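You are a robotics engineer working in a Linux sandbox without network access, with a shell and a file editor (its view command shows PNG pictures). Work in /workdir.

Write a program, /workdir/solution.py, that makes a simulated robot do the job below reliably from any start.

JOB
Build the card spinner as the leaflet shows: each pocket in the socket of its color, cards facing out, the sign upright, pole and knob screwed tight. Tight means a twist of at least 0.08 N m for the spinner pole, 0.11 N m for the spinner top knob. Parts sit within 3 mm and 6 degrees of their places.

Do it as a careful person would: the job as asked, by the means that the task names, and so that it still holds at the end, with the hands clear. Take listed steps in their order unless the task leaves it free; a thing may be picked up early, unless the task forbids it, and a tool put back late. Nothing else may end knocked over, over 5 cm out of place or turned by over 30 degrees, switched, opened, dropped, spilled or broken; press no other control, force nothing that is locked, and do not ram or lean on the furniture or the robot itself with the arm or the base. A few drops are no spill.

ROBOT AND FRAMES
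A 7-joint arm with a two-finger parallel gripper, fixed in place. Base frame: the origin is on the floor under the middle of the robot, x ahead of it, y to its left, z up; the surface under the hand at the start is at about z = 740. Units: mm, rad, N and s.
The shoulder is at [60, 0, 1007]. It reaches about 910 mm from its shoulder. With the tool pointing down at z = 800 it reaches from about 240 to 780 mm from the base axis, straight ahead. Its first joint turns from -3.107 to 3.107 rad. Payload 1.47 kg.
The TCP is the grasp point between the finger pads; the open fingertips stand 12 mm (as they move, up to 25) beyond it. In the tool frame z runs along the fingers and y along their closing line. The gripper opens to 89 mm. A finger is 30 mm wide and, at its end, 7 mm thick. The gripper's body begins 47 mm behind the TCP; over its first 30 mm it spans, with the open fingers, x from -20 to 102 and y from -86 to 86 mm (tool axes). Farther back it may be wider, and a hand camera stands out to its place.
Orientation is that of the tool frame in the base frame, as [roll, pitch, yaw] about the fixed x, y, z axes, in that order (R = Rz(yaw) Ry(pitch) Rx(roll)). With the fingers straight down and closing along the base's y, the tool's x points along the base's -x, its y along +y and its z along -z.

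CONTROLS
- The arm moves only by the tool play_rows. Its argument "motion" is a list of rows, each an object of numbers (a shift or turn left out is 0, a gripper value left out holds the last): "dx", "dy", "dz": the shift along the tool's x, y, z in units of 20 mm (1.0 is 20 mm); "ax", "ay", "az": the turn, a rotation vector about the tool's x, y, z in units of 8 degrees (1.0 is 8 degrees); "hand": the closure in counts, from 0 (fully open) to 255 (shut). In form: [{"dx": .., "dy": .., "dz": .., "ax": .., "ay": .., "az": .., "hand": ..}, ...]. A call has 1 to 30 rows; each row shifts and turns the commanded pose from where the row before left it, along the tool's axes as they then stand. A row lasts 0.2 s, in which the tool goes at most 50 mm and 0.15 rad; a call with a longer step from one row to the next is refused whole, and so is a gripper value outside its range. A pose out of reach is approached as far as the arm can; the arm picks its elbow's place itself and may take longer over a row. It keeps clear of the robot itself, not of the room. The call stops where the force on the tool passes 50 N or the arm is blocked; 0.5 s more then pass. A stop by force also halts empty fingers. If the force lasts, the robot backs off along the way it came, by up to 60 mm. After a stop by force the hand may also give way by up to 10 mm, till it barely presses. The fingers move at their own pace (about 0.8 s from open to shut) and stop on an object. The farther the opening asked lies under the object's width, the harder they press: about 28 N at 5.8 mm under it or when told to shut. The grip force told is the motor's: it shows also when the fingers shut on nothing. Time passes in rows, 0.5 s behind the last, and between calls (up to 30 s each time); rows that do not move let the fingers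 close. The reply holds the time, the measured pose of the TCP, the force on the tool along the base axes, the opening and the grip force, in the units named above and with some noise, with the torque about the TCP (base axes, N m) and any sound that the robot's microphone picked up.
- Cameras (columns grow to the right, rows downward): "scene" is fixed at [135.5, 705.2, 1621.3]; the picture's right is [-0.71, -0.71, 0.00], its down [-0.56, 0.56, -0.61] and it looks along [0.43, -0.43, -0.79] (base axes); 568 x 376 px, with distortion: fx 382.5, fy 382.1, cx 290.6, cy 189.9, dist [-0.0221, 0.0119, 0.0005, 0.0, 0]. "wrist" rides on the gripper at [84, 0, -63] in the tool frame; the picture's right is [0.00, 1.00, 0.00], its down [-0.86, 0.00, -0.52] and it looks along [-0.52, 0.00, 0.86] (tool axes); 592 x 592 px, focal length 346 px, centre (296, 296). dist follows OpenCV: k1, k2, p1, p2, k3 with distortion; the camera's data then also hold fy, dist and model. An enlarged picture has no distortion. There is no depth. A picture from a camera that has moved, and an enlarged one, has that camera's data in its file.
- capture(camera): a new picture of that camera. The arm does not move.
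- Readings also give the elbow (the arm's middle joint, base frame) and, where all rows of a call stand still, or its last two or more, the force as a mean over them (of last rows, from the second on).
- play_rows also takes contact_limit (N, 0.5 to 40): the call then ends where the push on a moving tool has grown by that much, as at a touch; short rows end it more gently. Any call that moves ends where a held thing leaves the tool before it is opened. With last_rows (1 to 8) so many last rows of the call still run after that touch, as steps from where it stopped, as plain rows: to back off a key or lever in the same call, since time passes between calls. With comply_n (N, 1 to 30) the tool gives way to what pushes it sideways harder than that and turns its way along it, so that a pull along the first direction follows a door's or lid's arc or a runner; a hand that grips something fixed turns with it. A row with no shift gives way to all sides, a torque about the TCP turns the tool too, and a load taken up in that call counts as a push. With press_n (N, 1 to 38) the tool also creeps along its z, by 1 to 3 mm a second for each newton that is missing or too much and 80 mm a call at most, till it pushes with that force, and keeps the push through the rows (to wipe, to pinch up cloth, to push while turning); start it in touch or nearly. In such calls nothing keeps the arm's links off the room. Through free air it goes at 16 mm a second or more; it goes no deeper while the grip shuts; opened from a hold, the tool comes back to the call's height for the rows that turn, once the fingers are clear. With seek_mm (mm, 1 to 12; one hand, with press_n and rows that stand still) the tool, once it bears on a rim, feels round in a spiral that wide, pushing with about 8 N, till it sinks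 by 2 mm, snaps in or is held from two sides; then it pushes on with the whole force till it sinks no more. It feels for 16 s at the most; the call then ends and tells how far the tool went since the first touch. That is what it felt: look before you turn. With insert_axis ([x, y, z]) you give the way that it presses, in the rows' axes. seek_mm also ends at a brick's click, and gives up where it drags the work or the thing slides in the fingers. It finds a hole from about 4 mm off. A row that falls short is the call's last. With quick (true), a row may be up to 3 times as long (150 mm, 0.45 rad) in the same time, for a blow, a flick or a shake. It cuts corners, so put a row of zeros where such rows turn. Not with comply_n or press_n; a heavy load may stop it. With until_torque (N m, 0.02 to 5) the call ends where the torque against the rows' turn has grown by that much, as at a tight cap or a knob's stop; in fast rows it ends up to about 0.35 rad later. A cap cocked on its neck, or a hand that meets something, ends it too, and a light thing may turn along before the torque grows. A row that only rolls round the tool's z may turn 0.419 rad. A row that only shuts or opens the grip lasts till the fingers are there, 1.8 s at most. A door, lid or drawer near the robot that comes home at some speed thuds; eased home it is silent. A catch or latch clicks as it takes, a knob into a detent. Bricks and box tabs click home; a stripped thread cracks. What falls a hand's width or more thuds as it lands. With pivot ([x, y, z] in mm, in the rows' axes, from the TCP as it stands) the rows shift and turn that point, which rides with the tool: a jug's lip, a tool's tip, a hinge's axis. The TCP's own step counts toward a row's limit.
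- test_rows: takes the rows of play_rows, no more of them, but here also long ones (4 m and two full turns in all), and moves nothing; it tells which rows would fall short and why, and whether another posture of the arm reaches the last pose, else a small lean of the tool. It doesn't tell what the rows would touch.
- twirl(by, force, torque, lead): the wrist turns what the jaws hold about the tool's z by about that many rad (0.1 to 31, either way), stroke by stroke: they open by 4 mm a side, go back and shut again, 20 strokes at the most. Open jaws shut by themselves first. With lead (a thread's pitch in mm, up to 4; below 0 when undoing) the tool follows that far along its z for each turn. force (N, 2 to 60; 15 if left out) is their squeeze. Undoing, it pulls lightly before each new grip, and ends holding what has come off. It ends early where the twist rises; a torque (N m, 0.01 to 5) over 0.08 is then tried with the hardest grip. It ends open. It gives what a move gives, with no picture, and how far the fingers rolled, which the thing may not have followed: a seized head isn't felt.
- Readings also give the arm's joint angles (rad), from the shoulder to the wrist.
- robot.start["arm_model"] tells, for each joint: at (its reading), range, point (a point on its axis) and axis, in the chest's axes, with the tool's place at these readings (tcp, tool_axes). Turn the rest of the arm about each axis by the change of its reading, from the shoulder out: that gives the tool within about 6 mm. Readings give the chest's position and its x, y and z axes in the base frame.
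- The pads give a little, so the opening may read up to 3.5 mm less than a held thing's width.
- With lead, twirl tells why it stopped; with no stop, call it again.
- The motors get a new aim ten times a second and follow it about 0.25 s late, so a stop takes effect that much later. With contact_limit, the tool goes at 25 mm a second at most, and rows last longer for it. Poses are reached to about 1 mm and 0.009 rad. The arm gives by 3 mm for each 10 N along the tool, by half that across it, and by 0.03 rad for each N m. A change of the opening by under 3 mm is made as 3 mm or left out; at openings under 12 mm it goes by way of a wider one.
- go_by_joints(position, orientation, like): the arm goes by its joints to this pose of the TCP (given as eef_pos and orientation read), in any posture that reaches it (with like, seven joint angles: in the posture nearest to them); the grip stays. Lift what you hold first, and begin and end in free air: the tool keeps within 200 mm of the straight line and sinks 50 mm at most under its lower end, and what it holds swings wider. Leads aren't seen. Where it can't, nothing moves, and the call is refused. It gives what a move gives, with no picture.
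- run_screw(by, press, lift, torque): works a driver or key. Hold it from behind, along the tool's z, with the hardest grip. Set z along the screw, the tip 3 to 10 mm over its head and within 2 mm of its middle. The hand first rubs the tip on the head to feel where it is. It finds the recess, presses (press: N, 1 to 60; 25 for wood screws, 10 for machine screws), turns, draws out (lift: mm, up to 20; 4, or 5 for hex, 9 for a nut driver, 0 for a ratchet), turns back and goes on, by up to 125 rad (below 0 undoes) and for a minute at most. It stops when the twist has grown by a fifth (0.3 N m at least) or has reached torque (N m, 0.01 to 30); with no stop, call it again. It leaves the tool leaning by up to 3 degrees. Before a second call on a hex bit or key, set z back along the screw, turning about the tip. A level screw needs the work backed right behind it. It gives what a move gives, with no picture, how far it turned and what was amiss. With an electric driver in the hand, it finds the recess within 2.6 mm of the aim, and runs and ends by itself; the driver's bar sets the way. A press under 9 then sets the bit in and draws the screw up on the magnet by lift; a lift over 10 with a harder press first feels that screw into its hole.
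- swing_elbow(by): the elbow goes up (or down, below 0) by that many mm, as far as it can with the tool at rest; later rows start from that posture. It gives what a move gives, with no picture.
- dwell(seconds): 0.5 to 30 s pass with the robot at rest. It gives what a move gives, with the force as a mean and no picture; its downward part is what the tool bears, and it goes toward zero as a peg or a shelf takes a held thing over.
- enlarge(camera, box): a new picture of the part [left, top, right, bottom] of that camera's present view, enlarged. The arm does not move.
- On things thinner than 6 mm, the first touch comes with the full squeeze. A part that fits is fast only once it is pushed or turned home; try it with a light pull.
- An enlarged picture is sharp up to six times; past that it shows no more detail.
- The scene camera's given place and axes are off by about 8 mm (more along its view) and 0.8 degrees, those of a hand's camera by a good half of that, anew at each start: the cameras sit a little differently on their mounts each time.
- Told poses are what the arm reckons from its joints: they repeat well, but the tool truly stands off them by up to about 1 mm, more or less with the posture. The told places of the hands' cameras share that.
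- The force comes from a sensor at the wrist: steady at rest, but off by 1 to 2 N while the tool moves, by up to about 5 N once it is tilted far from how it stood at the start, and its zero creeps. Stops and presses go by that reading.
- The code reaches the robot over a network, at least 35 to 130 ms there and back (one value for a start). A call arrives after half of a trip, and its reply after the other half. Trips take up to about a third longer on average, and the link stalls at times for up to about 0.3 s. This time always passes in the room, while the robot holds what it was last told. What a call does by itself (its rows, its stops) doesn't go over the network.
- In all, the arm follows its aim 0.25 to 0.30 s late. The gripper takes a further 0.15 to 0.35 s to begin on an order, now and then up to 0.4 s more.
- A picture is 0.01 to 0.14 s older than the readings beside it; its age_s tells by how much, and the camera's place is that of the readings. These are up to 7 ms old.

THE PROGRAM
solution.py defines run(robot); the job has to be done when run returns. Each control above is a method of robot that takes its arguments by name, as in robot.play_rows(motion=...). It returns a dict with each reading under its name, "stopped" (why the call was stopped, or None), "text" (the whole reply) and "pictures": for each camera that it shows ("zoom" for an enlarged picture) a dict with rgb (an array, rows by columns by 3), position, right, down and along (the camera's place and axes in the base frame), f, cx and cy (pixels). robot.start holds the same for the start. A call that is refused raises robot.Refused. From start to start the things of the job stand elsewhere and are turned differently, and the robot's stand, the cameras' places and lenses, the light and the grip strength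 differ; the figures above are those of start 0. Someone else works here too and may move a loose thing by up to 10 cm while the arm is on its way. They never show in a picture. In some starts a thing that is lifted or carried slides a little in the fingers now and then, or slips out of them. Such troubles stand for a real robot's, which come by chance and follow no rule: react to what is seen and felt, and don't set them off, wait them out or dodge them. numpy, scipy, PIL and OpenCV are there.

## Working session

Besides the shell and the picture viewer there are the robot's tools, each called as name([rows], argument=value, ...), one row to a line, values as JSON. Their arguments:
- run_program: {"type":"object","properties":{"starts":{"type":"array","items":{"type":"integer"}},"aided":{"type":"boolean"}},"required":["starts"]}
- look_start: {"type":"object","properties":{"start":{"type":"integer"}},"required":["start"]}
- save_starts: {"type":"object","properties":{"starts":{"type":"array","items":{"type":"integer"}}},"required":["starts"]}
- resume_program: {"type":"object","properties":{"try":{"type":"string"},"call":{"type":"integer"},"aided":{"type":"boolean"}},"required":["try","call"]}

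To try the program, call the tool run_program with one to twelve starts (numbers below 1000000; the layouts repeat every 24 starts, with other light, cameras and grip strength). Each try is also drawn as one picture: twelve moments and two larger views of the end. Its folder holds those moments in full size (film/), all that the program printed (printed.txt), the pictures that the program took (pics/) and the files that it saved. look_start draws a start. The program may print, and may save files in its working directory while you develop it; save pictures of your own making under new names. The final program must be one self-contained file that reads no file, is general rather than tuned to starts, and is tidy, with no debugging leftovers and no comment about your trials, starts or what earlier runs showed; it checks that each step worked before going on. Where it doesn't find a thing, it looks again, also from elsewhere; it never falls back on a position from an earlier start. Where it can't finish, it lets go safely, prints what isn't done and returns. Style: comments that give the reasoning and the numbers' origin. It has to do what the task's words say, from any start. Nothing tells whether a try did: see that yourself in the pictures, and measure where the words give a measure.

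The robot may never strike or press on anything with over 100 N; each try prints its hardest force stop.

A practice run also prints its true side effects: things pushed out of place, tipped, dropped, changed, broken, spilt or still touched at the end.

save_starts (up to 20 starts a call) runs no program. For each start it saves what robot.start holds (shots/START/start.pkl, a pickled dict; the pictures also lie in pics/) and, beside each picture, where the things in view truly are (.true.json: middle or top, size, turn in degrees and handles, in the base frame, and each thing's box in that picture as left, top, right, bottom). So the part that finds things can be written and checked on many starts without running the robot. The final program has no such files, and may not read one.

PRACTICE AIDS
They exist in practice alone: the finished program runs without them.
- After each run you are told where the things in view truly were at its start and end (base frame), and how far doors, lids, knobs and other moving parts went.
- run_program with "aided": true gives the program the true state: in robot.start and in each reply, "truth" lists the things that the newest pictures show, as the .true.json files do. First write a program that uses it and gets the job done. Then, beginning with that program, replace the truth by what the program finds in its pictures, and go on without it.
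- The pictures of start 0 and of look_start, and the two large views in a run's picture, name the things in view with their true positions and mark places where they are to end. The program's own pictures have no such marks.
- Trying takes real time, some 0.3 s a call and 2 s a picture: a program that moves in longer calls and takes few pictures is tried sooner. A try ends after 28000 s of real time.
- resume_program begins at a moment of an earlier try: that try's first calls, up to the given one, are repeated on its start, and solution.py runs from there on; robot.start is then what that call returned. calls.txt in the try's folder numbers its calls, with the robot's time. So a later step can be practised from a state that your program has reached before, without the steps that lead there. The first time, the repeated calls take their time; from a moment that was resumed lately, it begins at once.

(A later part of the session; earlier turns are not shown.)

```bash
cd /workdir && cat src/c_solids.py src/g_plan.py
```

```text
# ---------------------------------------------------------------- solids

def lathe(*profile):
    """Corners of a turned piece, from (radius, height) pairs."""
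    sides = 48 if max(radius for radius, _ in profile) > 30 else 24
    angles = np.arange(sides) * 2 * np.pi / sides
    rim = np.stack([np.cos(angles), np.sin(angles), 0 * angles], 1) * (1 + (np.pi / sides) ** 2 / 3)
    return np.concatenate([radius * rim + z * UP for radius, z in profile])


def disc(radius, bottom, top):
    return lathe((radius, bottom), (radius, top))


def block(xs, ys, zs):
    return np.array(list(itertools.product(xs, ys, zs)), float)


def frame(xs, ys, zs):
    """The four corners of a flat block, in their order round it."""
    return block(xs, ys, zs)[[0, 1, 3, 2]]


def strokes(starts, ends, step):
    """Points along line segments: (segment's index, point, direction, length that it stands for)."""
    lengths = np.linalg.norm(ends - starts, axis=1)
    numbers = np.ceil(lengths / step).astype(int)
    index = np.repeat(np.arange(len(starts)), numbers)
    t = np.concatenate([(np.arange(n) + 0.5) / n for n in numbers])
    along = (ends - starts)[index]
    return index, starts[index] + t[:, None] * along, unit(along), (lengths / numbers)[index]


class Shape:
    """A union of convex pieces, with points along its edges and on its skin.

    pieces: (corners, colour). patches: (outline, outward normal, colour) of flat, convex marks
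    such as holes and labels. A colour of None is one that can't be relied on.
    """

    def __init__(self, pieces, patches=(), step=3.0):
        self.pieces, self.patches, self.planes, edges, skin = pieces, patches, [], [], []
        chance = np.random.default_rng(0)
        for corners, colour in pieces:
            hull = ConvexHull(corners)
            normals, triangles = hull.equations[:, :3], hull.points[hull.simplices]
            self.planes.append(np.unique(hull.equations.round(4), axis=0))
            face, k = np.nonzero((hull.neighbors > np.arange(len(normals))[:, None])
                                 & (np.einsum("fc,fkc->fk", normals, normals[hull.neighbors]) < 0.9999))
            index, *line = strokes(triangles[face, k - 1], triangles[face, k - 2], step)
            edges.append((*line, normals[face][index], normals[hull.neighbors[face, k]][index]))
            areas = np.linalg.norm(np.cross(*(triangles[:, 1:] - triangles[:, :1]).swapaxes(0, 1)), axis=1)
            face = chance.choice(len(areas), int(hull.area / step ** 2) + 8, p=areas / areas.sum())
            points = np.einsum("fk,fkc->fc", chance.dirichlet([1, 1, 1], len(face)), triangles[face])
            skin.append((points, normals[face], np.full(len(face), colour, object)))
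        points, normals, colours = map(np.concatenate, zip(*skin))
        for outline, normal, colour in patches:
            sides = np.roll(outline, -1, 0) - outline
            index, *line = strokes(outline, outline + sides, step)
            edges.append((*line, *np.tile(np.array(normal, float), (2, len(index), 1))))
            hand = np.cross(sides, points[:, None] - outline) @ normal
            colours[((hand > 0).all(1) | (hand < 0).all(1)) & (abs((points - outline[0]) @ normal) < 1)] = colour
        outer = chance.permutation(np.flatnonzero(self.distance(points + 0.5 * normals) > 0))
        self.skin, self.skin_normals, self.skin_colours = points[outer], normals[outer], colours[outer]
        self.edge, self.edge_along, self.edge_length, self.left, self.right = map(np.concatenate, zip(*edges))
        bend = (self.left * self.right).sum(1)
        self.drawn = (bend < 0.7) | (bend > 0.99999)
        self.corners = np.concatenate([corners for corners, _ in pieces])
        self.probes = np.concatenate([self.corners, chance.permutation(self.edge)[:250]])
        self.middle = (self.corners.min(0) + self.corners.max(0)) / 2
        self.radius = np.linalg.norm(self.corners - self.middle, axis=1).max()

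    def distance(self, points):
        """A lower bound on each point's distance from the shape; below 0 inside it."""
        return np.min([(points @ planes[:, :3].T + planes[:, 3]).max(1) for planes in self.planes], 0)

    def hides(self, points, eye):
        """Which points have a piece between them and the eye (0.4 mm of skin doesn't count)."""
        rays = unit(eye - points)
        to_middle = self.middle - points
        passing = to_middle - rays * np.maximum((to_middle * rays).sum(1), 0)[:, None]
        hidden = np.zeros(len(points), bool)
        index = np.flatnonzero(np.linalg.norm(passing, axis=1) < self.radius)
        for planes in self.planes if len(index) else ():
            near = points[index] @ planes[:, :3].T + planes[:, 3] + 0.4
            far = planes[:, :3] @ eye + planes[:, 3] + 0.4
            crossing = near / (near - far + 1e-9)
            enters = np.where(near > 0, np.where(far > 0, 2, crossing), 0).max(1)
            leaves = np.where((near <= 0) & (far > 0), crossing, 1).min(1)
            hidden[index] |= enters < leaves
        return hidden


class Thing:
    """A shape at a pose."""

    def __init__(self, shape, p, R=np.eye(3)):
        self.shape, self.p, self.R = shape, np.array(p, float), R

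    def to_world(self, points):
        return self.p + points @ self.R.T

    def to_local(self, points):
        return (points - self.p) @ self.R

    @property
    def middle(self):
        return self.to_world(self.shape.middle)

    @property
    def tilt(self):
        return angle_between(self.R[:, 2], UP)

    @property
    def heights(self):
        z = self.to_world(self.shape.corners)[:, 2]
        return z.min(), z.max()

    def moved(self, shift=0.0, rotation=np.eye(3)):
        """The same shape, turned about its middle and shifted."""
        return Thing(self.shape, self.middle + shift + rotation @ (self.p - self.middle), rotation @ self.R)

    def seen_from(self, p, R):
        """Its pose in the frame (p, R)."""
        return Thing(self.shape, (self.p - p) @ R, R.T @ self.R)

    def carried_to(self, p, R):
        """The inverse of seen_from."""
        return Thing(self.shape, p + R @ self.p, R @ self.R)

    def gap(self, other):
        """A lower bound on the distance between two things."""
        apart = np.linalg.norm(self.middle - other.middle) - self.shape.radius - other.shape.radius
        if apart > 30:
            return apart
        return min(a.shape.distance(a.to_local(b.to_world(b.shape.probes))).min()
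                   for a, b in ((self, other), (other, self)))


# The gripper in the tool frame: the maker's figures, and the fingers as the camera shows them.
CAMERA, CAMERA_TILT = np.array([84.0, 0.0, -63.0]), 0.54
PALM = Shape([(block((-22, 22), (-40, 40), (-77, -47)), None)], step=10.0)
WRIST = Shape([(block((-38, 38), (-48, 48), (-150, -77)), None), (disc(50, -300, -150), None),
               (np.r_[block((62, 108), (-22, 22), (-95, -42)), block([38], (-12, 12), (-140, -100))], None)],
              step=12.0)


@functools.lru_cache(None)
def fingers_shape(opening):
    tip, y, pieces = finger_reach(opening), opening / 2, []
    for side in (-1, 1):
        pieces += [block((-15, 15), (side * y, side * (y + 7)), (tip, tip - 19)),
                   block((-15, 15), (side * y, side * (y + 13)), (tip - 19, tip - 62)),
                   np.r_[block((-17, 17), (side * (y + 5), side * (y + 22)), [tip - 48]),
                         block((-17, 17), (side * 10, side * (y + 42)), (-60, -80))]]
    return Shape([(corners, None) for corners in pieces], step=6.0)


def hand_at(p, R, opening):
    """Fingers, palm and wrist; the last holds the camera and so hides nothing from it."""
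    return [Thing(shape, p, R) for shape in (fingers_shape(round(opening)), PALM, WRIST)]


# ---------------------------------------------------------------- the kit

# Each part's origin is the middle of its underside, with z up as it sits in the spinner.
# The sizes were measured in close views against the mat's grid.
SOCKET_RADIUS = 54.5
SOCKET_HEADINGS = {"yellow": 0.0, "green": np.pi / 2, "blue": np.pi, "red": -np.pi / 2}


def washer(radius, bore, height, colour):
    return Shape([(disc(radius, 0, height), colour)],
                 [(lathe((bore, 0)), -UP, None), (lathe((bore, height)), UP, None)], step=radius / 9)


def turntable_shape():
    pieces = [(lathe((80, 0), (83.7, 3.5), (83.7, 4.7)), "wood"), (disc(13, 4.5, 19), "wood")]
    for colour, angle in SOCKET_HEADINGS.items():
        socket = block((SOCKET_RADIUS - 12.9, SOCKET_RADIUS + 12.9), (-37.3, 37.3), (4.5, 16))
        pieces.append((socket @ about_z(angle).T, colour))
    return Shape(pieces, [(lathe((6.5, 19)), UP, None)], step=4.0)


def pocket_shape(colour):
    """The cards face -y. They stand in a tray with a low front wall and sloping side walls."""
    pieces = [(block((-34, 34), (-10, 10), (0, 30)), colour),
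              (block((-34, 34), (6.5, 10), (29, 83.5)), colour),
              (block((-31.3, 31.3), (-2.7, 6.5), (29, 82)), "card")]
    for xs in ((-34, -31.3), (31.3, 34)):
        pieces.append((np.r_[block(xs, (-10, 10), [29]), block(xs, (-3.4, 10), [83.5])], colour))
    return Shape(pieces, [(frame((-28, 28), [-10], (14, 27.4)), [0, -1, 0], "card")])


# The ways in which a part comes to rest on a level surface. A pocket's face slopes by 0.12 rad.
# The knob may lie on the band of its head, on that and its neck's rim, or on its dome.
UPRIGHT, ON_SIDE = np.eye(3), turn([0, np.pi / 2, 0])
POCKET_STANCES = (UPRIGHT, turn([-np.pi / 2, 0, 0]), turn([np.pi / 2 + 0.12, 0, 0]), ON_SIDE, ON_SIDE.T)
KNOB_STANCES = tuple(turn([0, tilt, 0]) for tilt in np.radians([90, 0, 73, 135, 180]))


@dataclasses.dataclass(eq=False)
class Part:
    """Heights are above the part's own underside; those in the spinner, above the foot's."""
    name: str
    shape: Shape
    colour: str                # gives it away in a picture
    width: float = 0.0         # between the pads
    span: tuple = (0, 0)       # heights at which the pads may bear
    bearing_y: float = 0.0     # and where along the part's y
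    lowest: float = 1.5        # of a fingertip, to keep it off the seat and the palm off the top
    seat: float = 0.0          # its height in the spinner
    entry: float = 68.0        # top of the stud, pole or socket that it goes onto or into
    stances: tuple = (UPRIGHT, ON_SIDE)
    is_round: bool = True
    two_way: bool = False      # the same with either face up
    thread: float = 0.0        # how far it has to be screwed down from its first touch
    twist: float = 0.0         # N m to screw it to
    socket: float = None       # heading of its socket on the turntable

    @property
    def lying(self):
        """The stances to lay it down in."""
        return [ON_SIDE, ON_SIDE.T] if self.is_round else self.stances[1:3]

    @property
    def mate(self):
        """The part whose stud, top or socket it goes onto or into."""
        return TURNTABLE if self.socket is not None else POLE if self.seat > POLE.seat else FOOT

    @property
    def seated(self):
        """Its pose in the frame of the spinner."""
        if self.socket is None:
            return Thing(self.shape, self.seat * UP)
        return Thing(self.shape, about_z(self.socket) @ [SOCKET_RADIUS, 0, self.seat],
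                     about_z(self.socket + np.pi / 2))


MAT = Shape([(block((-210, 210), (-400, 400), (-9, 0)), None)], step=12.0)
HOLDER = Part("peg holder", Shape([(block((-35, 35), (-35, 35), (0, 11)), "wood"), (disc(3.5, 10, 21), "wood")]),
              "wood", stances=(UPRIGHT,), is_round=False)
PEG_SEAT = 12.0
FOOT = Part("foot", Shape([(lathe((75, 0), (75, 8), (20, 16)), "black"), (disc(20, 15.8, 18), "black"),
                           (disc(6, 17, 57), "black"), (disc(3.7, 56, 68), None)], step=4.0),
            "black", width=12, span=(20, 56), lowest=25, stances=(UPRIGHT,))
RING = Part("bearing ring", washer(19.7, 6.5, 10, "orange"), "orange", width=40, span=(0, 10), seat=18, two_way=True)
TURNTABLE = Part("turntable", turntable_shape(), "wood", width=26, span=(5, 19), lowest=6.5, seat=28,
                 stances=(UPRIGHT,), is_round=False)
COLLAR = Part("brass collar", washer(11.1, 6.5, 9.9, "brass"), "brass", width=23, span=(0, 10), seat=47,
              two_way=True)
# The job asks for 0.08 and 0.11 N m; over twice that covers the noise of the wrist's sensor.
POLE = Part("pole", Shape([(disc(8, 0, 72), None), (disc(5, 71, 115), None), (disc(3.7, 114, 125), None)], step=2.0),
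            "odd", width=16, span=(40, 72), lowest=58, seat=57, thread=3.75, twist=0.2)
POCKETS = [Part(colour + " pocket", pocket_shape(colour), colour, width=68, span=(30, 83), bearing_y=2,
                lowest=48, seat=33, entry=44, stances=POCKET_STANCES, is_round=False, socket=angle)
           for colour, angle in SOCKET_HEADINGS.items()]
PLATE = Part("sign plate", washer(28, 5.5, 9, "brown"), "brown", width=56, span=(0, 9), seat=129, entry=182,
             two_way=True)
DRUM = Part("sign drum", washer(24, 5.5, 34, "pink"), "pink", width=48, span=(0, 34), lowest=8, seat=138, entry=182)
KNOB = Part("top knob", Shape([(disc(9, 0, 12), "white"),
                               (lathe((9, 11.5), (14, 16), (14, 26), (10, 32.5), (4, 35)), "white")],
                              [(lathe((4, 0)), -UP, None)], step=1.5),
            "odd", width=28, span=(16, 26), lowest=8, seat=172, entry=182, stances=KNOB_STANCES,
            thread=7.5, twist=0.25)
STEPS = [FOOT, RING, TURNTABLE, COLLAR, POLE, *POCKETS, PLATE, DRUM, KNOB]


@functools.lru_cache(None)
def assembly(*parts):
    """One shape made of the parts on their seats."""
    things = [part.seated for part in parts]
    return Shape([(t.to_world(corners), colour) for t in things for corners, colour in t.shape.pieces],
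                 [(t.to_world(outline), t.R @ normal, colour)
                  for t in things for outline, normal, colour in t.shape.patches], step=4.0)


# ---------------------------------------------------------------- choosing grasps and ways

YAWS = np.radians(np.arange(0, 360, 15))
LEANS = np.radians(np.arange(-180, 180, 5))
HOVER = 50.0  # the camera's axis meets the tool's about this far beyond the fingertips


def tool_for(in_hand, goal):
    """The tool's pose that brings a thing, held as in_hand, to the goal."""
    R = goal.R @ in_hand.R.T
    return goal.p - R @ in_hand.p, R


def held_as(part, thing, p, R):
    """The thing's pose in the tool's frame. A round one is counted as turned with y on the closing line."""
    held = thing.seen_from(p, R)
    if part.is_round:
        held.R = held.R @ about_z(heading(-held.R[1]) - np.pi / 2)
    return held


def wide_of(part, margin):
    """An opening that leaves the margin on each side; it stays under full, where the fingers are slow."""
    return min(part.width + 2 * margin, 85)


class Planner:
    """Weighs grasps and places by the arm's strain and by the room around the hand."""

    def __init__(self, arm, bench):
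        self.arm, self.bench = arm, bench

    def room(self, p, R, opening, things, load=None):
        """The least distance of hand, forearm and load from the things and the walls."""
        hand = hand_at(p, R, opening)
        bodies = hand + ([load] if load else [])
        _, wrist, elbow = self.arm.posture(p, R)
        links = np.concatenate([np.linspace(wrist, end, 7) for end in (p - TOOL_ALONG * R[:, 2], elbow)])
        gaps = [self.bench.to_walls(body.to_world(body.shape.corners)) for body in bodies]
        gaps += [min(body.heights[0] for body in hand[1:]) - self.bench.mat.p[2] - 4]
        for thing in things:
            gaps += [body.gap(thing) for body in bodies]
            gaps += [thing.shape.distance(thing.to_local(links)).min() - LINK_RADIUS]
        return min(gaps)

    def tightness(self, p, R, opening, things):
        """The cost of going straight down to a pose and back."""
        room = min(self.room(p + rise * UP, R, opening, things) for rise in (0, 30))
        walled = self.room(p + 60 * UP, R, opening, []) < 22
        return np.inf if room < 2.5 or walled else 0.15 * max(15 - room, 0)

    def turning(self, R):
        """A small cost on turning the hand, so that a new look doesn't change a plan without need."""
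        return 0.1 * np.linalg.norm(turn_of(R @ self.arm.R.T))

    def pad_place(self, part, thing, R):
        """(cost, TCP) at which the pads cover most of the span and the fingertips stay off the ground."""
        tip, (low, high) = finger_reach(part.width), part.span
        line = thing.to_world(np.linspace([0, part.bearing_y, low], [0, part.bearing_y, high], 15))
        offsets = np.stack(np.meshgrid(np.arange(-24, 25, 2.0), [0], tip + np.arange(-30, 20, 0.5)), -1).reshape(-1, 3)
        places = line.mean(0) - offsets @ R.T
        x, _, z = np.moveaxis((line - places[:, None]) @ R, -1, 0)
        # A pad is 30 wide and 37 long; its outer 3 mm can't be counted on.
        inside = np.minimum(15 - abs(x), np.minimum(tip - z, z - tip + 37))
        covered = np.clip(inside / 3 + 0.3, 0, 1).mean(1) * (high - low)
        wide = wide_of(part, 8) / 2 + 7
        tips = places[:, None] + block((-15, 15), (-wide, wide), [tip]) @ R.T
        allowed = ((tips[..., 2] >= self.bench.ground(tips) + 1.5) & (thing.to_local(tips)[..., 2] >= part.lowest)).all(1)
        costs = (2 * (1 - np.minimum(covered / min(high - low, 28), 1)) + 0.004 * abs(offsets[:, 0])
                 + 0.001 * (tip - offsets[:, 2]) + np.where(allowed & (covered > 3), 0, np.inf))
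        return costs.min(), places[costs.argmin()]

    def grasps(self, part):
        """(cost, pose) of the grasps that the arm reaches, the cheapest first."""
        thing, found = self.bench.loose[part], []
        if part.socket is not None:
            yaws = (-np.pi / 2, np.pi / 2)
        elif abs(thing.R[2, 2]) > 0.9:
            yaws = YAWS + heading(thing.to_local(self.arm.shoulder))
        else:
            yaws = heading(thing.R[2]) + np.array([0, np.pi])
        for yaw, lean in itertools.product(yaws, LEANS):
            R = thing.R @ hand_axes(yaw, lean)
            # Beyond these leans the camera or the wrist would meet the table.
            if R[2, 2] > -0.4 or R[2, 0] < -0.5 or abs(R[2, 1]) > 0.3:
                continue
            if self.arm.strain(thing.middle - 20 * R[:, 2], R) == np.inf:
                continue
            cost, p = self.pad_place(part, thing, R)
            cost += max(self.arm.strain(p + rise * UP, R) for rise in (0, HOVER))
            found.append((cost + angle_between(R[:, 2], -UP) + self.turning(R), p, R))
        return sorted((f for f in found if f[0] < np.inf), key=lambda f: f[0])

    def seats(self, part):
        """(cost, thing, how far it slides down) for each way to put the part on the spinner."""
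        seat, slide = self.bench.seat_of(part), part.entry - part.seat
        if part.socket is not None:
            return [(0, seat, slide)]
        out = self.arm.outward(seat.p)
        # With the sockets on the diagonals, no pocket calls for the last joint's stop or the longest reach.
        return [(0.6 * (1 + np.cos(4 * yaw)) * (part is TURNTABLE), Thing(part.shape, seat.p, about_z(out + yaw)), slide)
                for yaw in YAWS]

    def free_spots(self, part, near, room):
        """(cost, place) on the mat, within easy reach and away from other things, the cheapest first."""
        spots = self.bench.mat.to_world(block(np.arange(-150, 151, 20), np.arange(-340, 341, 20), [0]))
        free = np.min([t.shape.distance(t.to_local(spots + 5 * UP)) for t in self.bench.things(part)], 0)
        reach = np.linalg.norm((spots - self.arm.shoulder)[:, :2], axis=1)
        costs = (0.03 * np.maximum(room - free, 0) + 0.01 * np.maximum(abs(reach - 480) - 70, 0)
                 + 0.002 * np.linalg.norm(spots - near, axis=1) + np.where(free > part.shape.radius + 15, 0, np.inf))
        chosen = []
        for k in np.argsort(costs):
            if costs[k] < np.inf and all(np.linalg.norm(spots[k] - spot) > 70 for _, spot in chosen):
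                chosen.append((costs[k], spots[k]))
        return chosen[:10]

    def parkings(self, part, near, stances):
        """Like seats(), for the ways to put the part on the mat in one of the stances."""
        found, things = [], self.bench.things(part)
        for (cost, spot), stance, yaw in itertools.product(
                self.free_spots(part, near, part.shape.radius + 110), stances, YAWS[::2]):
            goal = Thing(part.shape, spot, about_z(self.arm.outward(spot) + yaw) @ stance)
            goal = self.bench.set_down(goal.moved(spot - goal.middle))
            if goal.tilt > 0.5:
                # To be stood up later, it has to be taken with the hand leaning back over its top end.
                R = hand_axes(heading(goal.R[:, 2]), -0.45)
                p = goal.middle + 10 * UP - 15 * R[:, 2]
                cost += self.arm.strain(p, R)
                if cost < np.inf and self.room(p, R, wide_of(part, 8), things) < 10:
                    continue
            if cost < np.inf:
                found.append((cost, goal, 0))
        return found

    def let_downs(self, part, in_hand, near):
        """Like parkings(), but with the hand upright, however the part then comes to lie."""
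        found = []
        for (cost, spot), yaw in itertools.product(self.free_spots(part, near, part.shape.radius + 60), YAWS[::2]):
            goal = in_hand.carried_to(spot, hand_axes(yaw))
            found.append((cost, self.bench.set_down(goal.moved(spot - goal.middle)), 0))
        return found

    def place(self, part, in_hand, goals, reserve=0.0):
        """(cost, goal) that best suits the way the part is held; the goal is None if none does.

        reserve: of the hand's lean, kept while planning, since a hold never turns out quite as planned.
        """
        tries = []
        for cost, goal, slide in goals:
            p, R = tool_for(in_hand, goal)
            if R[2, 2] < -0.2 - reserve and R[2, 0] > -0.65 + reserve:
                cost += max(self.arm.strain(p + rise * UP, R) for rise in {0, slide + 10})
                tries.append((cost + 0.5 * angle_between(R[:, 2], -UP) + self.turning(R), p, R, goal))
        best, things = (np.inf, None), self.bench.things(part)
        for cost, p, R, goal in sorted(tries, key=lambda t: t[0])[:60]:
            if cost >= best[0]:
                break
            cost += self.tightness(p, R, wide_of(part, 6), things)
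            if cost < best[0]:
                best = cost, goal
        return best

    def transfer(self, part, goals, true_to_axis=False):
        """The tool's pose for the best grasp that also serves one of the goals, or None.

        true_to_axis: the part is to be screwed, so its axis has to be the tool's.
        """
        thing, things, opening = self.bench.loose[part], self.bench.things(part), wide_of(part, 8)
        best, places, least = (np.inf, None), {}, 0.0
        for cost, p, R in self.grasps(part):
            if cost + least >= best[0]:
                break
            in_hand = held_as(part, thing, p, R)
            if true_to_axis and in_hand.R[2, 2] > -0.999:
                continue
            alike = (*in_hand.p.round(), *in_hand.R.round(2).ravel())
            if alike not in places:
                fits = min(body.gap(thing) for body in hand_at(p, R, opening)) > 1.5
                places[alike] = self.place(part, in_hand, goals, 0.17)[0] if fits else np.inf
                # Other grasps will hardly find a much better place than the best so far.
                least = min(places.values()) - 0.4 if min(places.values()) < np.inf else 0.0
            if cost + places[alike] < best[0]:
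                cost += places[alike] + self.tightness(p, R, opening, things)
                best = min(best, (cost, (p, R)), key=lambda b: b[0])
        return best[1]

    def route(self, p, R, load=None, part=None):
        """The poses to rise to and to sweep through, as low as is safe. load is in the tool's frame."""
        arm, things = self.arm, self.bench.things(part)
        start, S = arm.aim_p, arm.aim_R
        far = np.linalg.norm((p - start)[:2]) > 40
        # Over longer ways all stays above the loose parts, which may have been moved unseen: an empty
        # hand above the pole (137), a load only above the pockets (84), since it could fall.
        floor = self.bench.mat.p[2] + (0 if not far else 100 if load else 150)

        def is_free(pose):
            carried = [load.carried_to(*pose)] if load else []
            return (min(body.heights[0] for body in hand_at(*pose, arm.opening) + carried) >= floor
                    and self.room(*pose, arm.opening, things, *carried) >= (20 if far else 10))

        # Where the hand would swing into a wall, it turns over the middle of the mat instead.
        for detour in (False, True):
            for height in np.arange(min(start[2], p[2]), max(start[2], p[2], 1100) + 16, 15):
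                middle = np.array([*self.bench.mat.to_world(-60 * X)[:2], height])
                stops = [(start, S), *([(middle, S), (middle, R)] if detour else []), (p, R)]
                stops = [(arm.within_reach(np.array([*at[:2], max(at[2], height)]), axes), axes) for at, axes in stops]
                if all(is_free(arm.pose_at(joints)) for joints in arm.arc(*stops)):
                    return stops
        raise Setback("no free way")
```

View /workdir/runs/014_start93/film.png

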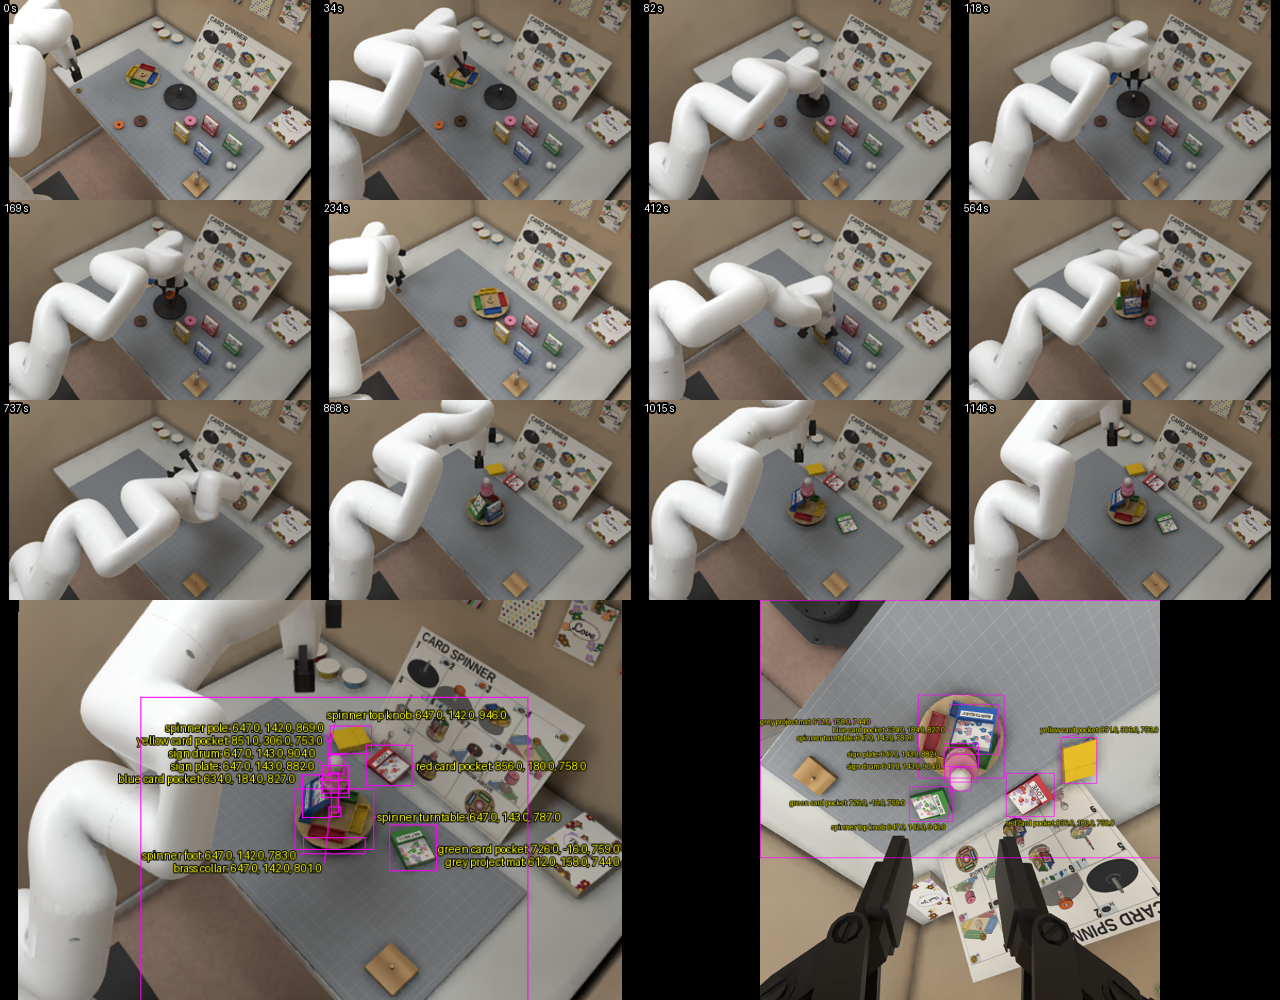

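```bash
cd /workdir && cat src/f_bench.py && cat dev/tail.py
```

```text
# ---------------------------------------------------------------- what is on the table

X, Y = np.eye(3)[:2]
RESTING = np.array([4, 4, 0.3, 0.005, 0.005, 0.15])   # slack of a fit that keeps a thing level
PROPPED = np.array([5, 5, 5, 0.2, 0.2, 0.2])          # and of one that lets it lean on something
LEANING = turn([0, 0.33, 0])                          # a first guess for a part astride the mat's edge
WIDE = (5, 4, 3, 3, 2.5, 2, 1.5, 1, 1)                # px within which a fit looks for edges, round by round
# Limits of likeness(): a thing at its true pose scores 1 to 1.4, a bare spot about 0.3.
STILL_THERE, FOUND, SURE = 0.7, 0.85, 1.05


def likeness(thing, views, others):
    share, length = edge_support(thing, views, others)
    return share * length / (length + 20) + 0.5 * paint_support(thing, views, others)[0]


def in_sight(thing, view, others):
    """The share of the thing's near side that the view would show."""
    points = thing.to_world(thing.shape.skin[:120])
    near = ~thing.shape.hides(thing.shape.skin[:120], thing.to_local(view.eye))
    return view.sees(points[near], others).mean()


def find_mat(views):
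    """The mat, x pointing away from the robot: the rectangle that holds most of its gridded grey."""
    lines = [grid_lines(view, 700) for view in views]
    angle = grid_heading(np.concatenate([headings for _, headings in lines]))
    ticks = np.arange(-1300, 1300, 5.0)
    cells = np.stack(np.meshgrid(ticks, ticks, [MAT_TOP], indexing="ij"), -1)[:, :, 0] @ about_z(angle).T
    votes, seen = np.zeros((2,) + cells.shape[:2])
    for view, (uv, headings) in zip(views, lines):
        smooth = cv2.GaussianBlur(view.log, (0, 0), 2.5)
        view.grey = np.median(sample(smooth, uv[None, abs(wrap(4 * (headings - angle))) < 0.3])[0], axis=0)
        off = sample(smooth, view.project(cells)) - view.grey
        like = (abs(off.mean(-1)) < 0.25) & (np.ptp(off, axis=-1) < 0.07)
        shown = view.shows(cells) * sample(view.clear_of([]), view.project(cells))
        votes += shown * np.where(like, 1.0, -0.5)
        seen += shown
    votes /= np.maximum(seen, 1)
    # The robot stands before one of the long sides, which tells when only one end is seen.
    found = []
    for quarter in range(4):
        axes = about_z(angle + quarter * np.pi / 2)
        box = ndimage.uniform_filter(votes, (161, 85) if quarter % 2 else (85, 161))
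        middle = cells[box > 0.99 * box.max()].mean(0)
        found.append((box.max() * (1 + 0.3 * np.cos(heading(middle) - heading(axes[:, 0]))), middle, axes))
    return Thing(MAT, *max(found, key=lambda f: f[0])[1:])


class Bench:
    """The mat, the loose parts and the spinner so far, as the pictures last showed them."""

    def __init__(self, mat):
        self.mat = mat
        self.loose = {}       # part: thing
        self.missing = set()  # loose parts that were not where they had been
        self.built = []       # the parts of the spinner
        self.spinner = None   # all of them as one thing, turned as the turntable is

    def seat_of(self, part):
        return part.seated.carried_to(self.spinner.p, self.spinner.R)

    def join(self, part):
        """Counts the part as built in. The turntable sets how the spinner is turned."""
        thing = self.loose.pop(part)
        self.missing.discard(part)
        self.built.append(part)
        R = about_z(heading(thing.R[:, 0])) if part in (FOOT, TURNTABLE) else self.spinner.R
        self.spinner = Thing(assembly(*self.built), (self.spinner or thing).p, R)

    def strike_off(self, part):
        """The part is not on its seat after all."""
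        self.loose[part] = self.seat_of(part)
        self.missing.add(part)
        self.built.remove(part)
        self.spinner = Thing(assembly(*self.built), self.spinner.p, self.spinner.R)

    def things(self, but=None):
        return ([thing for part, thing in self.loose.items() if part is not but]
                + [self.seat_of(part) for part in self.built if part is not but])

    def is_plain(self, part):
        """Whether a loose part stands upright and wholly on the mat, so that a view from above will do."""
        thing = self.loose[part]
        return thing.tilt < 0.05 and self.ground(thing.to_world(thing.shape.corners)).min() == self.mat.p[2]

    def ground(self, points):
        """The height of the mat or the table under the points."""
        on_mat = (abs(self.mat.to_local(points)[..., :2]) < MAT.corners.max(0)[:2] + 2).all(-1)
        return self.mat.p[2] + np.where(on_mat, 0, MAT.corners[:, 2].min())

    def to_walls(self, points):
        """Distance to the booth's walls, and to the leaflet that leans back behind the mat."""
        x, y, z = self.mat.to_local(points).T
        return np.min([530 - abs(y), 440 - x, 0.9 * (240 + 0.5 * z - x)])

    def set_down(self, thing):
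        """The thing lowered or raised onto what is under its middle."""
        level = self.ground(thing.middle)
        if self.spinner and np.linalg.norm((thing.middle - self.spinner.p)[:2]) < 75:
            level += TURNTABLE.seat + 12 if TURNTABLE in self.built else 12
        return thing.moved((level - thing.heights[0]) * UP)

    def levelled(self, part, thing):
        """The thing in the nearest of the part's stances."""
        stance = min(part.stances, key=lambda R: self.lean_from(part, thing, R))
        up = stance[2]
        if part.is_round:
            up = about_z(heading(thing.R[2]) - heading(up)) @ up
        return self.set_down(thing.moved(rotation=swing(thing.R @ up, UP)))

    @staticmethod
    def lean_from(part, thing, stance):
        if part.is_round:
            return abs(thing.tilt - angle_between(stance[2], UP))
        return angle_between(thing.R[2], stance[2])

    def is_borne(self, part, thing):
        """Whether the thing could rest like that: on the ground or on another thing, and not in them."""
        points = thing.to_world(thing.shape.probes)
        gap = min((points[:, 2] - self.ground(points)).min(), *(thing.gap(t) + 1 for t in self.things(part)), 9)
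        return abs(gap) < 3

    def polish(self, part, thing, views):
        """(likeness, thing) after a close fit: resting level, unless propped up fits clearly better."""
        others = self.things(part)
        if part.two_way and thing.tilt > np.pi / 2:
            thing = thing.moved(rotation=turn(np.pi * thing.R[:, 0]))
        level = fit(self.levelled(part, thing), views, others, RESTING, spreads=WIDE)
        best = likeness(level, views, others), level
        # One view can't tell a lean from a change of distance.
        if len(views) > 1:
            propped = fit(thing, views, others, PROPPED, spreads=WIDE)
            flat = self.levelled(part, propped)
            apart = np.linalg.norm(turn_of(flat.R @ propped.R.T)) > 0.12 or abs(propped.middle - flat.middle)[2] > 4
            if apart and self.is_borne(part, propped):
                best = max(best, (likeness(propped, views, others) - 0.05, propped), key=lambda b: b[0])
        return best

    def seeds(self, part, views, masks, around, reach):
        """The spots where the part's colour gathers outside the masking things, the strongest first."""
        cells = self.mat.to_world(np.stack(np.meshgrid(
            np.arange(-235, 245, 4.0), np.arange(-500, 500, 4.0), [0], indexing="ij"), -1)[:, :, 0])
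        cells[..., 2] += np.ptp(part.shape.corners, axis=0).min() / (2 if part.socket is None else 1)
        votes, seen = np.zeros((2,) + cells.shape[:2])
        for view in views:
            uv = view.project(cells)
            open_to_view = view.shows(cells) * sample(view.clear_of(masks), uv)
            votes += open_to_view * sample(view.paint(part.colour), uv)
            seen += open_to_view
        heat = ndimage.gaussian_filter(votes / np.maximum(seen, 1), part.shape.radius / 9)
        if around is not None:
            heat *= np.linalg.norm((cells - around)[..., :2], axis=-1) < reach
        peaks = (heat == ndimage.maximum_filter(heat, 7)) & (heat > 0.04)
        return cells[peaks][np.argsort(-heat[peaks])][:8 if part.colour == "odd" else 4]

    def search(self, part, views, around=None, reach=0):
        """(likeness, thing) for each likely spot, the best first; all over the table or around a place."""
        others, rough, found = self.things(part), [], []
        shifts = lattice(X, Y, min(30, 0.6 * part.shape.radius + 8), 3 if part.shape.radius > 25 else 2)
        stances = part.stances + (LEANING,) * (part.is_round and around is not None and len(views) > 1)
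        for seed, stance in itertools.product(self.seeds(part, views, others, around, reach), stances):
            turns = 1 if part.is_round and abs(stance[2, 2]) > 0.99 else 24 if part.shape.radius > 40 else 12
            tries = [Thing(part.shape, seed, about_z(2 * np.pi * k / turns) @ stance) for k in range(turns)]
            tries = [best_shift(self.set_down(t.moved(seed - t.middle)), views, others, shifts) for t in tries]
            rough += sorted(tries, key=lambda t: -t[0])[:2]
        close = [self.polish(part, thing, views) for _, thing in sorted(rough, key=lambda t: -t[0])[:10]]
        for score, thing in sorted(close, key=lambda c: -c[0]):
            if all(np.linalg.norm(thing.middle - better.middle) > 30 for _, better in found):
                found.append((score, thing))
        return found

    def locate(self, part, views, around=None, reach=0):
        """Searches for the part and notes where it is. Returns whether it was found."""
        for score, thing in self.search(part, views, around, reach)[:1]:
            if score > FOUND:
                pegged = part is HOLDER and (self.on_peg() or POLE not in [*self.loose, *self.built])
                self.loose[part] = thing
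                self.missing.discard(part)
                if pegged:
                    self.find_pole_on_peg()
                return True
        return False

    def find_pole_on_peg(self):
        """Polished steel mirrors its surroundings, so the holder tells best where the pole stands."""
        self.loose[POLE] = Thing(POLE.shape, self.loose[HOLDER].p + PEG_SEAT * UP)

    def on_peg(self):
        return (POLE in self.loose and HOLDER in self.loose and self.loose[POLE].tilt < 0.3
                and np.linalg.norm((self.loose[POLE].p - self.loose[HOLDER].p)[:2]) < 10)

    def review(self, view):
        """Checks the loose things that the view shows well, and finds those that were moved."""
        pegged = self.on_peg()
        for part, thing in list(self.loose.items()):
            others = self.things(part)
            if (part is POLE and pegged) or view.depth(thing.middle) > 450 or in_sight(thing, view, others) < 0.6:
                continue
            if part in self.missing or likeness(fit(thing, [view], others, RESTING), [view], others) < STILL_THERE:
                self.missing.add(part)
                self.locate(part, [view], thing.middle, 130)

    def refine(self, part, views):
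        """Fits a loose part closely. Returns whether the views bear it out."""
        if part is POLE and self.on_peg():
            seen = self.refine(HOLDER, views)
            self.find_pole_on_peg()
            self.loose[POLE] = fit(self.loose[POLE], views, self.things(POLE), RESTING * [0.5, 0.5, 1, 2, 2, 0.1])
            return seen
        thing = fit(self.loose[part], views, self.things(part), RESTING, spreads=WIDE)
        score = likeness(thing, views, self.things(part))
        if score > STILL_THERE:
            self.loose[part] = thing
            self.missing.discard(part)
        return score > STILL_THERE

    def follow_spinner(self, views):
        """Fits the spinner, which may have turned or been pushed. Returns whether it was seen."""
        others = list(self.loose.values())
        slack = np.array([2, 2, 0.2, 0.001, 0.001, 0.1])
        spinner = fit(self.spinner, views, others, slack)
        if likeness(spinner, views, others) < SURE:
            turns = np.arange(36 if TURNTABLE in self.built else 1) * np.pi / 18
            tries = [best_shift(self.spinner.moved(rotation=about_z(angle)), views, others, lattice(X, Y, 120, 6))
                     for angle in turns]
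            tries = [fit(t, views, others, slack * 3, spreads=(10, 8, 6, *WIDE))
                     for _, t in sorted(tries, key=lambda t: -t[0])[:3]]
            best = max(tries, key=lambda t: likeness(t, views, others))
            if likeness(best, views, others) > likeness(spinner, views, others) + 0.03:
                spinner = best
        seen = likeness(spinner, views, others) > STILL_THERE
        if seen:
            self.spinner = Thing(spinner.shape, [*spinner.p[:2], self.mat.p[2]], about_z(heading(spinner.R[:, 0])))
        return seen

    def take_aim(self, part, view):
        """Shifts the spinner to where the view shows the very spot that the part enters.

        The arm's told tilt is off by up to 0.01 rad, which shifts the spinner's wide base against its top.
        """
        mate = self.seat_of(part.mate)
        seen = fit(mate, [view], self.things(part.mate), np.array([1, 1, 0.05, 0.008, 0.008, 0.01]))
        spot = self.seat_of(part).p + (part.entry - part.seat) * UP
        self.spinner = self.spinner.moved((seen.to_world(mate.to_local(spot)) - spot) * [1, 1, 0])

    def is_seated(self, part, views):
        """Whether the views show a built part within the job's 3 mm of its seat."""
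        seat, others = self.seat_of(part), self.things(part)
        seen = fit(seat, views, others, RESTING / 3)
        return (np.linalg.norm(seen.middle - seat.middle) < 3
                and likeness(seen, views, others) > (0.5 if part is POLE else STILL_THERE))


# ================= development logger
import pickle, time as _time, traceback, os, sys
np.set_printoptions(precision=2, suppress=True, linewidth=200)
LOG = []; TRUTH = {}; SNAP = []; _B = []
_NAMES = {FOOT: 'spinner foot', RING: 'bearing ring', TURNTABLE: 'spinner turntable', COLLAR: 'brass collar', POLE: 'spinner pole', PLATE: 'sign plate', DRUM: 'sign drum', KNOB: 'spinner top knob', HOLDER: 'pole peg holder', **{p: p.colour + ' card pocket' for p in POCKETS}}
def _pose(t): return None if t is None else (t.p.copy(), t.R.copy())
def _state():
    if not _B: return None
    b = _B[0]; n = b.bench
    return dict(mount=b.mount, tint=b.tint, part=b.part and b.part.name, in_hand=_pose(b.in_hand), mat=_pose(n.mat), loose={p.name: _pose(t) for p, t in n.loose.items()}, built=[p.name for p in n.built], spinner=_pose(n.spinner), missing=[p.name for p in n.missing])
class _Proxy:
    def __init__(s, r):
        s._r = r; s.start = dict(r.start); s.Refused = r.Refused; s._keep('start', {}, r.start, True)
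    def _keep(s, name, kw, reply, full=False):
        e = dict(reply)
        if e.get('pictures'):
            e['state'] = _state()
            if not full: e['pictures'] = {c: {k: v for k, v in p.items() if k != 'rgb'} for c, p in e['pictures'].items()}
        t = e.get('truth', []); t = t['things'] if isinstance(t, dict) else t
        for x in t:
            o = TRUTH.get(x['name'])
            if o and np.linalg.norm(np.subtract(o['centre'], x['centre'])) > 6 and not (_B and _B[0].part and _NAMES[_B[0].part] == x['name']):
                print('      TRUTH moved', x['name'], o['centre'], '->', x['centre'], 'yaw', x['yaw'], 'tilt', x['tilt'])
            TRUTH[x['name']] = dict(x, call=len(LOG))
        if 'eef_pos' in e and name != 'start':
            extra = [l[:170] for l in e['text'].split('\n') if l.split(':')[0] not in ('time', 'eef_pos', 'orientation', 'contact_force', 'wrist_torque', 'opening', 'finger_force', 'joint angles', 'elbow', 'chest position', 'chest axes', "joints allow a turn about the tool's z of", 'mean force') and 'the force on the tool changed' not in l and 'so far' not in l]
            if extra: print('      #%d' % len(LOG), name, e['eef_pos'], 'F', e['contact_force'], 'o', e['opening'], extra)
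        LOG.append((name, kw, e))
    def __getattr__(s, name):
        f = getattr(s._r, name)
        def call(**kw):
            try:
                reply = f(**kw)
            except s.Refused as e:
                print('   REFUSED', name, e); raise
            s._keep(name, kw, reply); return reply
        return call
def _err(part, t):
    x = TRUTH.get(_NAMES[part])
    if x is None or t is None: return ''
    dz = _B[0].bench.mat.p[2] - 749 if _B else 0
    return 'err %s tilt %.0f/%d%s' % ((t.middle - x['centre'] - dz * UP).round(1), np.degrees(t.tilt), x['tilt'], '' if part.is_round else ' yaw %.1f/%d' % (np.degrees(heading(t.R[:, 0])), x['yaw']))
def _hook(cls, name, after, before=None):
    f = getattr(cls, name)
    def g(self, *a, **k):
        pre = before(self, *a, **k) if before else None
        r = f(self, *a, **k)
        try: after(self, r, pre, *a, **k)
        except Exception: traceback.print_exc(file=sys.stdout)
        return r
    setattr(cls, name, g)
def _t(): return '#%d t%.0f' % (len(LOG) - 1, _B[0].arm.reply['time'])
def _nop(*a, **k): pass
_hook(Builder, '__init__', lambda s, *a: _B.append(s))
_hook(Builder, 'install', _nop, lambda s, p: print('==', p.name, _t(), 'cpu %.0f' % _time.process_time()))
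_hook(Builder, 'get_bearings', lambda s, *a: print('mat', s.bench.mat.p, 'true', TRUTH.get('grey project mat', {}).get('centre'), 'mount', s.mount * [1, 1, 1, 57, 57, 57]))
_hook(Builder, 'find', lambda s, r, pre, p: print('  find', p.name, r, _t()))
_hook(Bench, 'search', lambda s, r, pre, p, v, *a: print('  search', p.name, len(v), 'views', ['%.2f' % x[0] for x in r[:3]], _err(p, r[0][1]) if r else '', _t()))
_hook(Bench, 'refine', lambda s, r, pre, p, v: print('  refine', p.name, r, '%.2f' % likeness(s.loose[p], v, s.things(p)), _err(p, s.loose[p]), _t()))
_hook(Bench, 'follow_spinner', lambda s, r, pre, v, *a: print('  spinner', r, '%.2f' % likeness(s.spinner, v, list(s.loose.values())), 'moved', (s.spinner.p - pre.p).round(1)[:2], 'err', (s.spinner.p - TRUTH.get('spinner foot', dict(centre=[0, 0, 0]))['centre']).round(1)[:2], 'yaw %.1f/%s' % (np.degrees(heading(s.spinner.R[:, 0])), TRUTH.get('spinner turntable', {}).get('yaw')), _t()), lambda s, *a: s.spinner)
_hook(Builder, 'take', lambda s, r, pre, p: print('  took', p.name, 'o', s.arm.opening, 'held', s.in_hand.p, _err(p, s.load), 'lean %.0f' % np.degrees(np.arcsin(s.arm.R[2, 0])), 'q', s.arm.joints, _t()))
def _after_hold(s, v, pre):
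    h = v.hand; v.hand = h[:2]
    print('  hold %.2f (was %.2f)' % (likeness(s.load, [v], []), likeness(pre.carried_to(s.arm.p, s.arm.R), [v], [])), 'shift', (s.arm.R @ (s.in_hand.middle - pre.middle)).round(1), 'turn %.1f' % np.degrees(np.linalg.norm(turn_of(s.in_hand.R @ pre.R.T))), _err(s.part, s.load), _t()); v.hand = h
_hook(Builder, 'check_hold', _after_hold, lambda s: s.in_hand)
_hook(Builder, 'lower', lambda s, r, pre, by, *a, **k: print('  lower left %.1f' % (s.above_seat() if s.part and s.bench.spinner and np.linalg.norm((s.load.p - s.bench.spinner.p)[:2]) < 60 else s.arm.p[2] - pre[2] + by), 'drift', (s.arm.p - pre)[:2].round(1), 'F', s.arm.force, 'touch' if s.arm.reply['stopped'] else '', _t()), lambda s, *a, **k: s.arm.p)
def _aim(s, r, pre, p, v):
    b = _B[0]; x = TRUTH.get(_NAMES[p]); f = TRUTH.get(_NAMES[POLE if p.mate is POLE else TURNTABLE if TURNTABLE in s.built else FOOT])
    print('  aim', (s.spinner.p - pre.p).round(1)[:2], 'rel err', ((s.spinner.p - b.load.middle) - np.subtract(f['centre'], x['centre']))[:2].round(1) if x and f else '')
_hook(Bench, 'take_aim', _aim, lambda s, *a: s.spinner)
_hook(Builder, 'start_thread', lambda s, r, pre: print('  thread', r, 'left %.1f' % s.above_seat(), [(e['eef_pos'][2], e['contact_force']) for n, k, e in LOG[-3:]], _t()))
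_hook(Builder, 'screw', lambda s, r, pre, p: print('  screw', r, 'above %.1f' % (s.above_seat() + p.thread), _t()))
_hook(Builder, 'confirm', lambda s, r, pre, p: print('  confirmed', p.name, _err(p, s.bench.seat_of(p)), _t()))
_hook(Builder, 'put_down', lambda s, r, pre, g: print('  put down', r, _t()))
_run = run
def run(robot):
    t = _time.time(); c = _time.process_time(); real = sys.stdout; sys.stdout = open('out.txt', 'w', buffering=1)
    try: _run(_Proxy(robot))
    except Exception: traceback.print_exc(file=sys.stdout)
    finally:
        sys.stdout.close(); sys.stdout = real
        pickle.dump(LOG, open('log.pkl', 'wb'))
        lines = open('out.txt').read().strip().split('\n')
        for l in [l for l in lines[:-1] if (l[:1].isalpha() and not l.startswith(('mat ', 'search'))) or 'leant' in l][:8] + lines[-1:]: print(l[:120])
        print('calls', len(LOG), 'real %.0f cpu %.0f' % (_time.time() - t, _time.process_time() - c))
def _seated(s, r, pre, p, v):
    seen = fit(s.seat_of(p), v, s.things(p), RESTING / 3)
    print('  seated', r, '%.2f' % likeness(seen, v, s.things(p)), 'len %.0f' % edge_support(seen, v, s.things(p))[1], 'off', seen.middle - s.seat_of(p).middle)
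_hook(Bench, 'is_seated', _seated)
```

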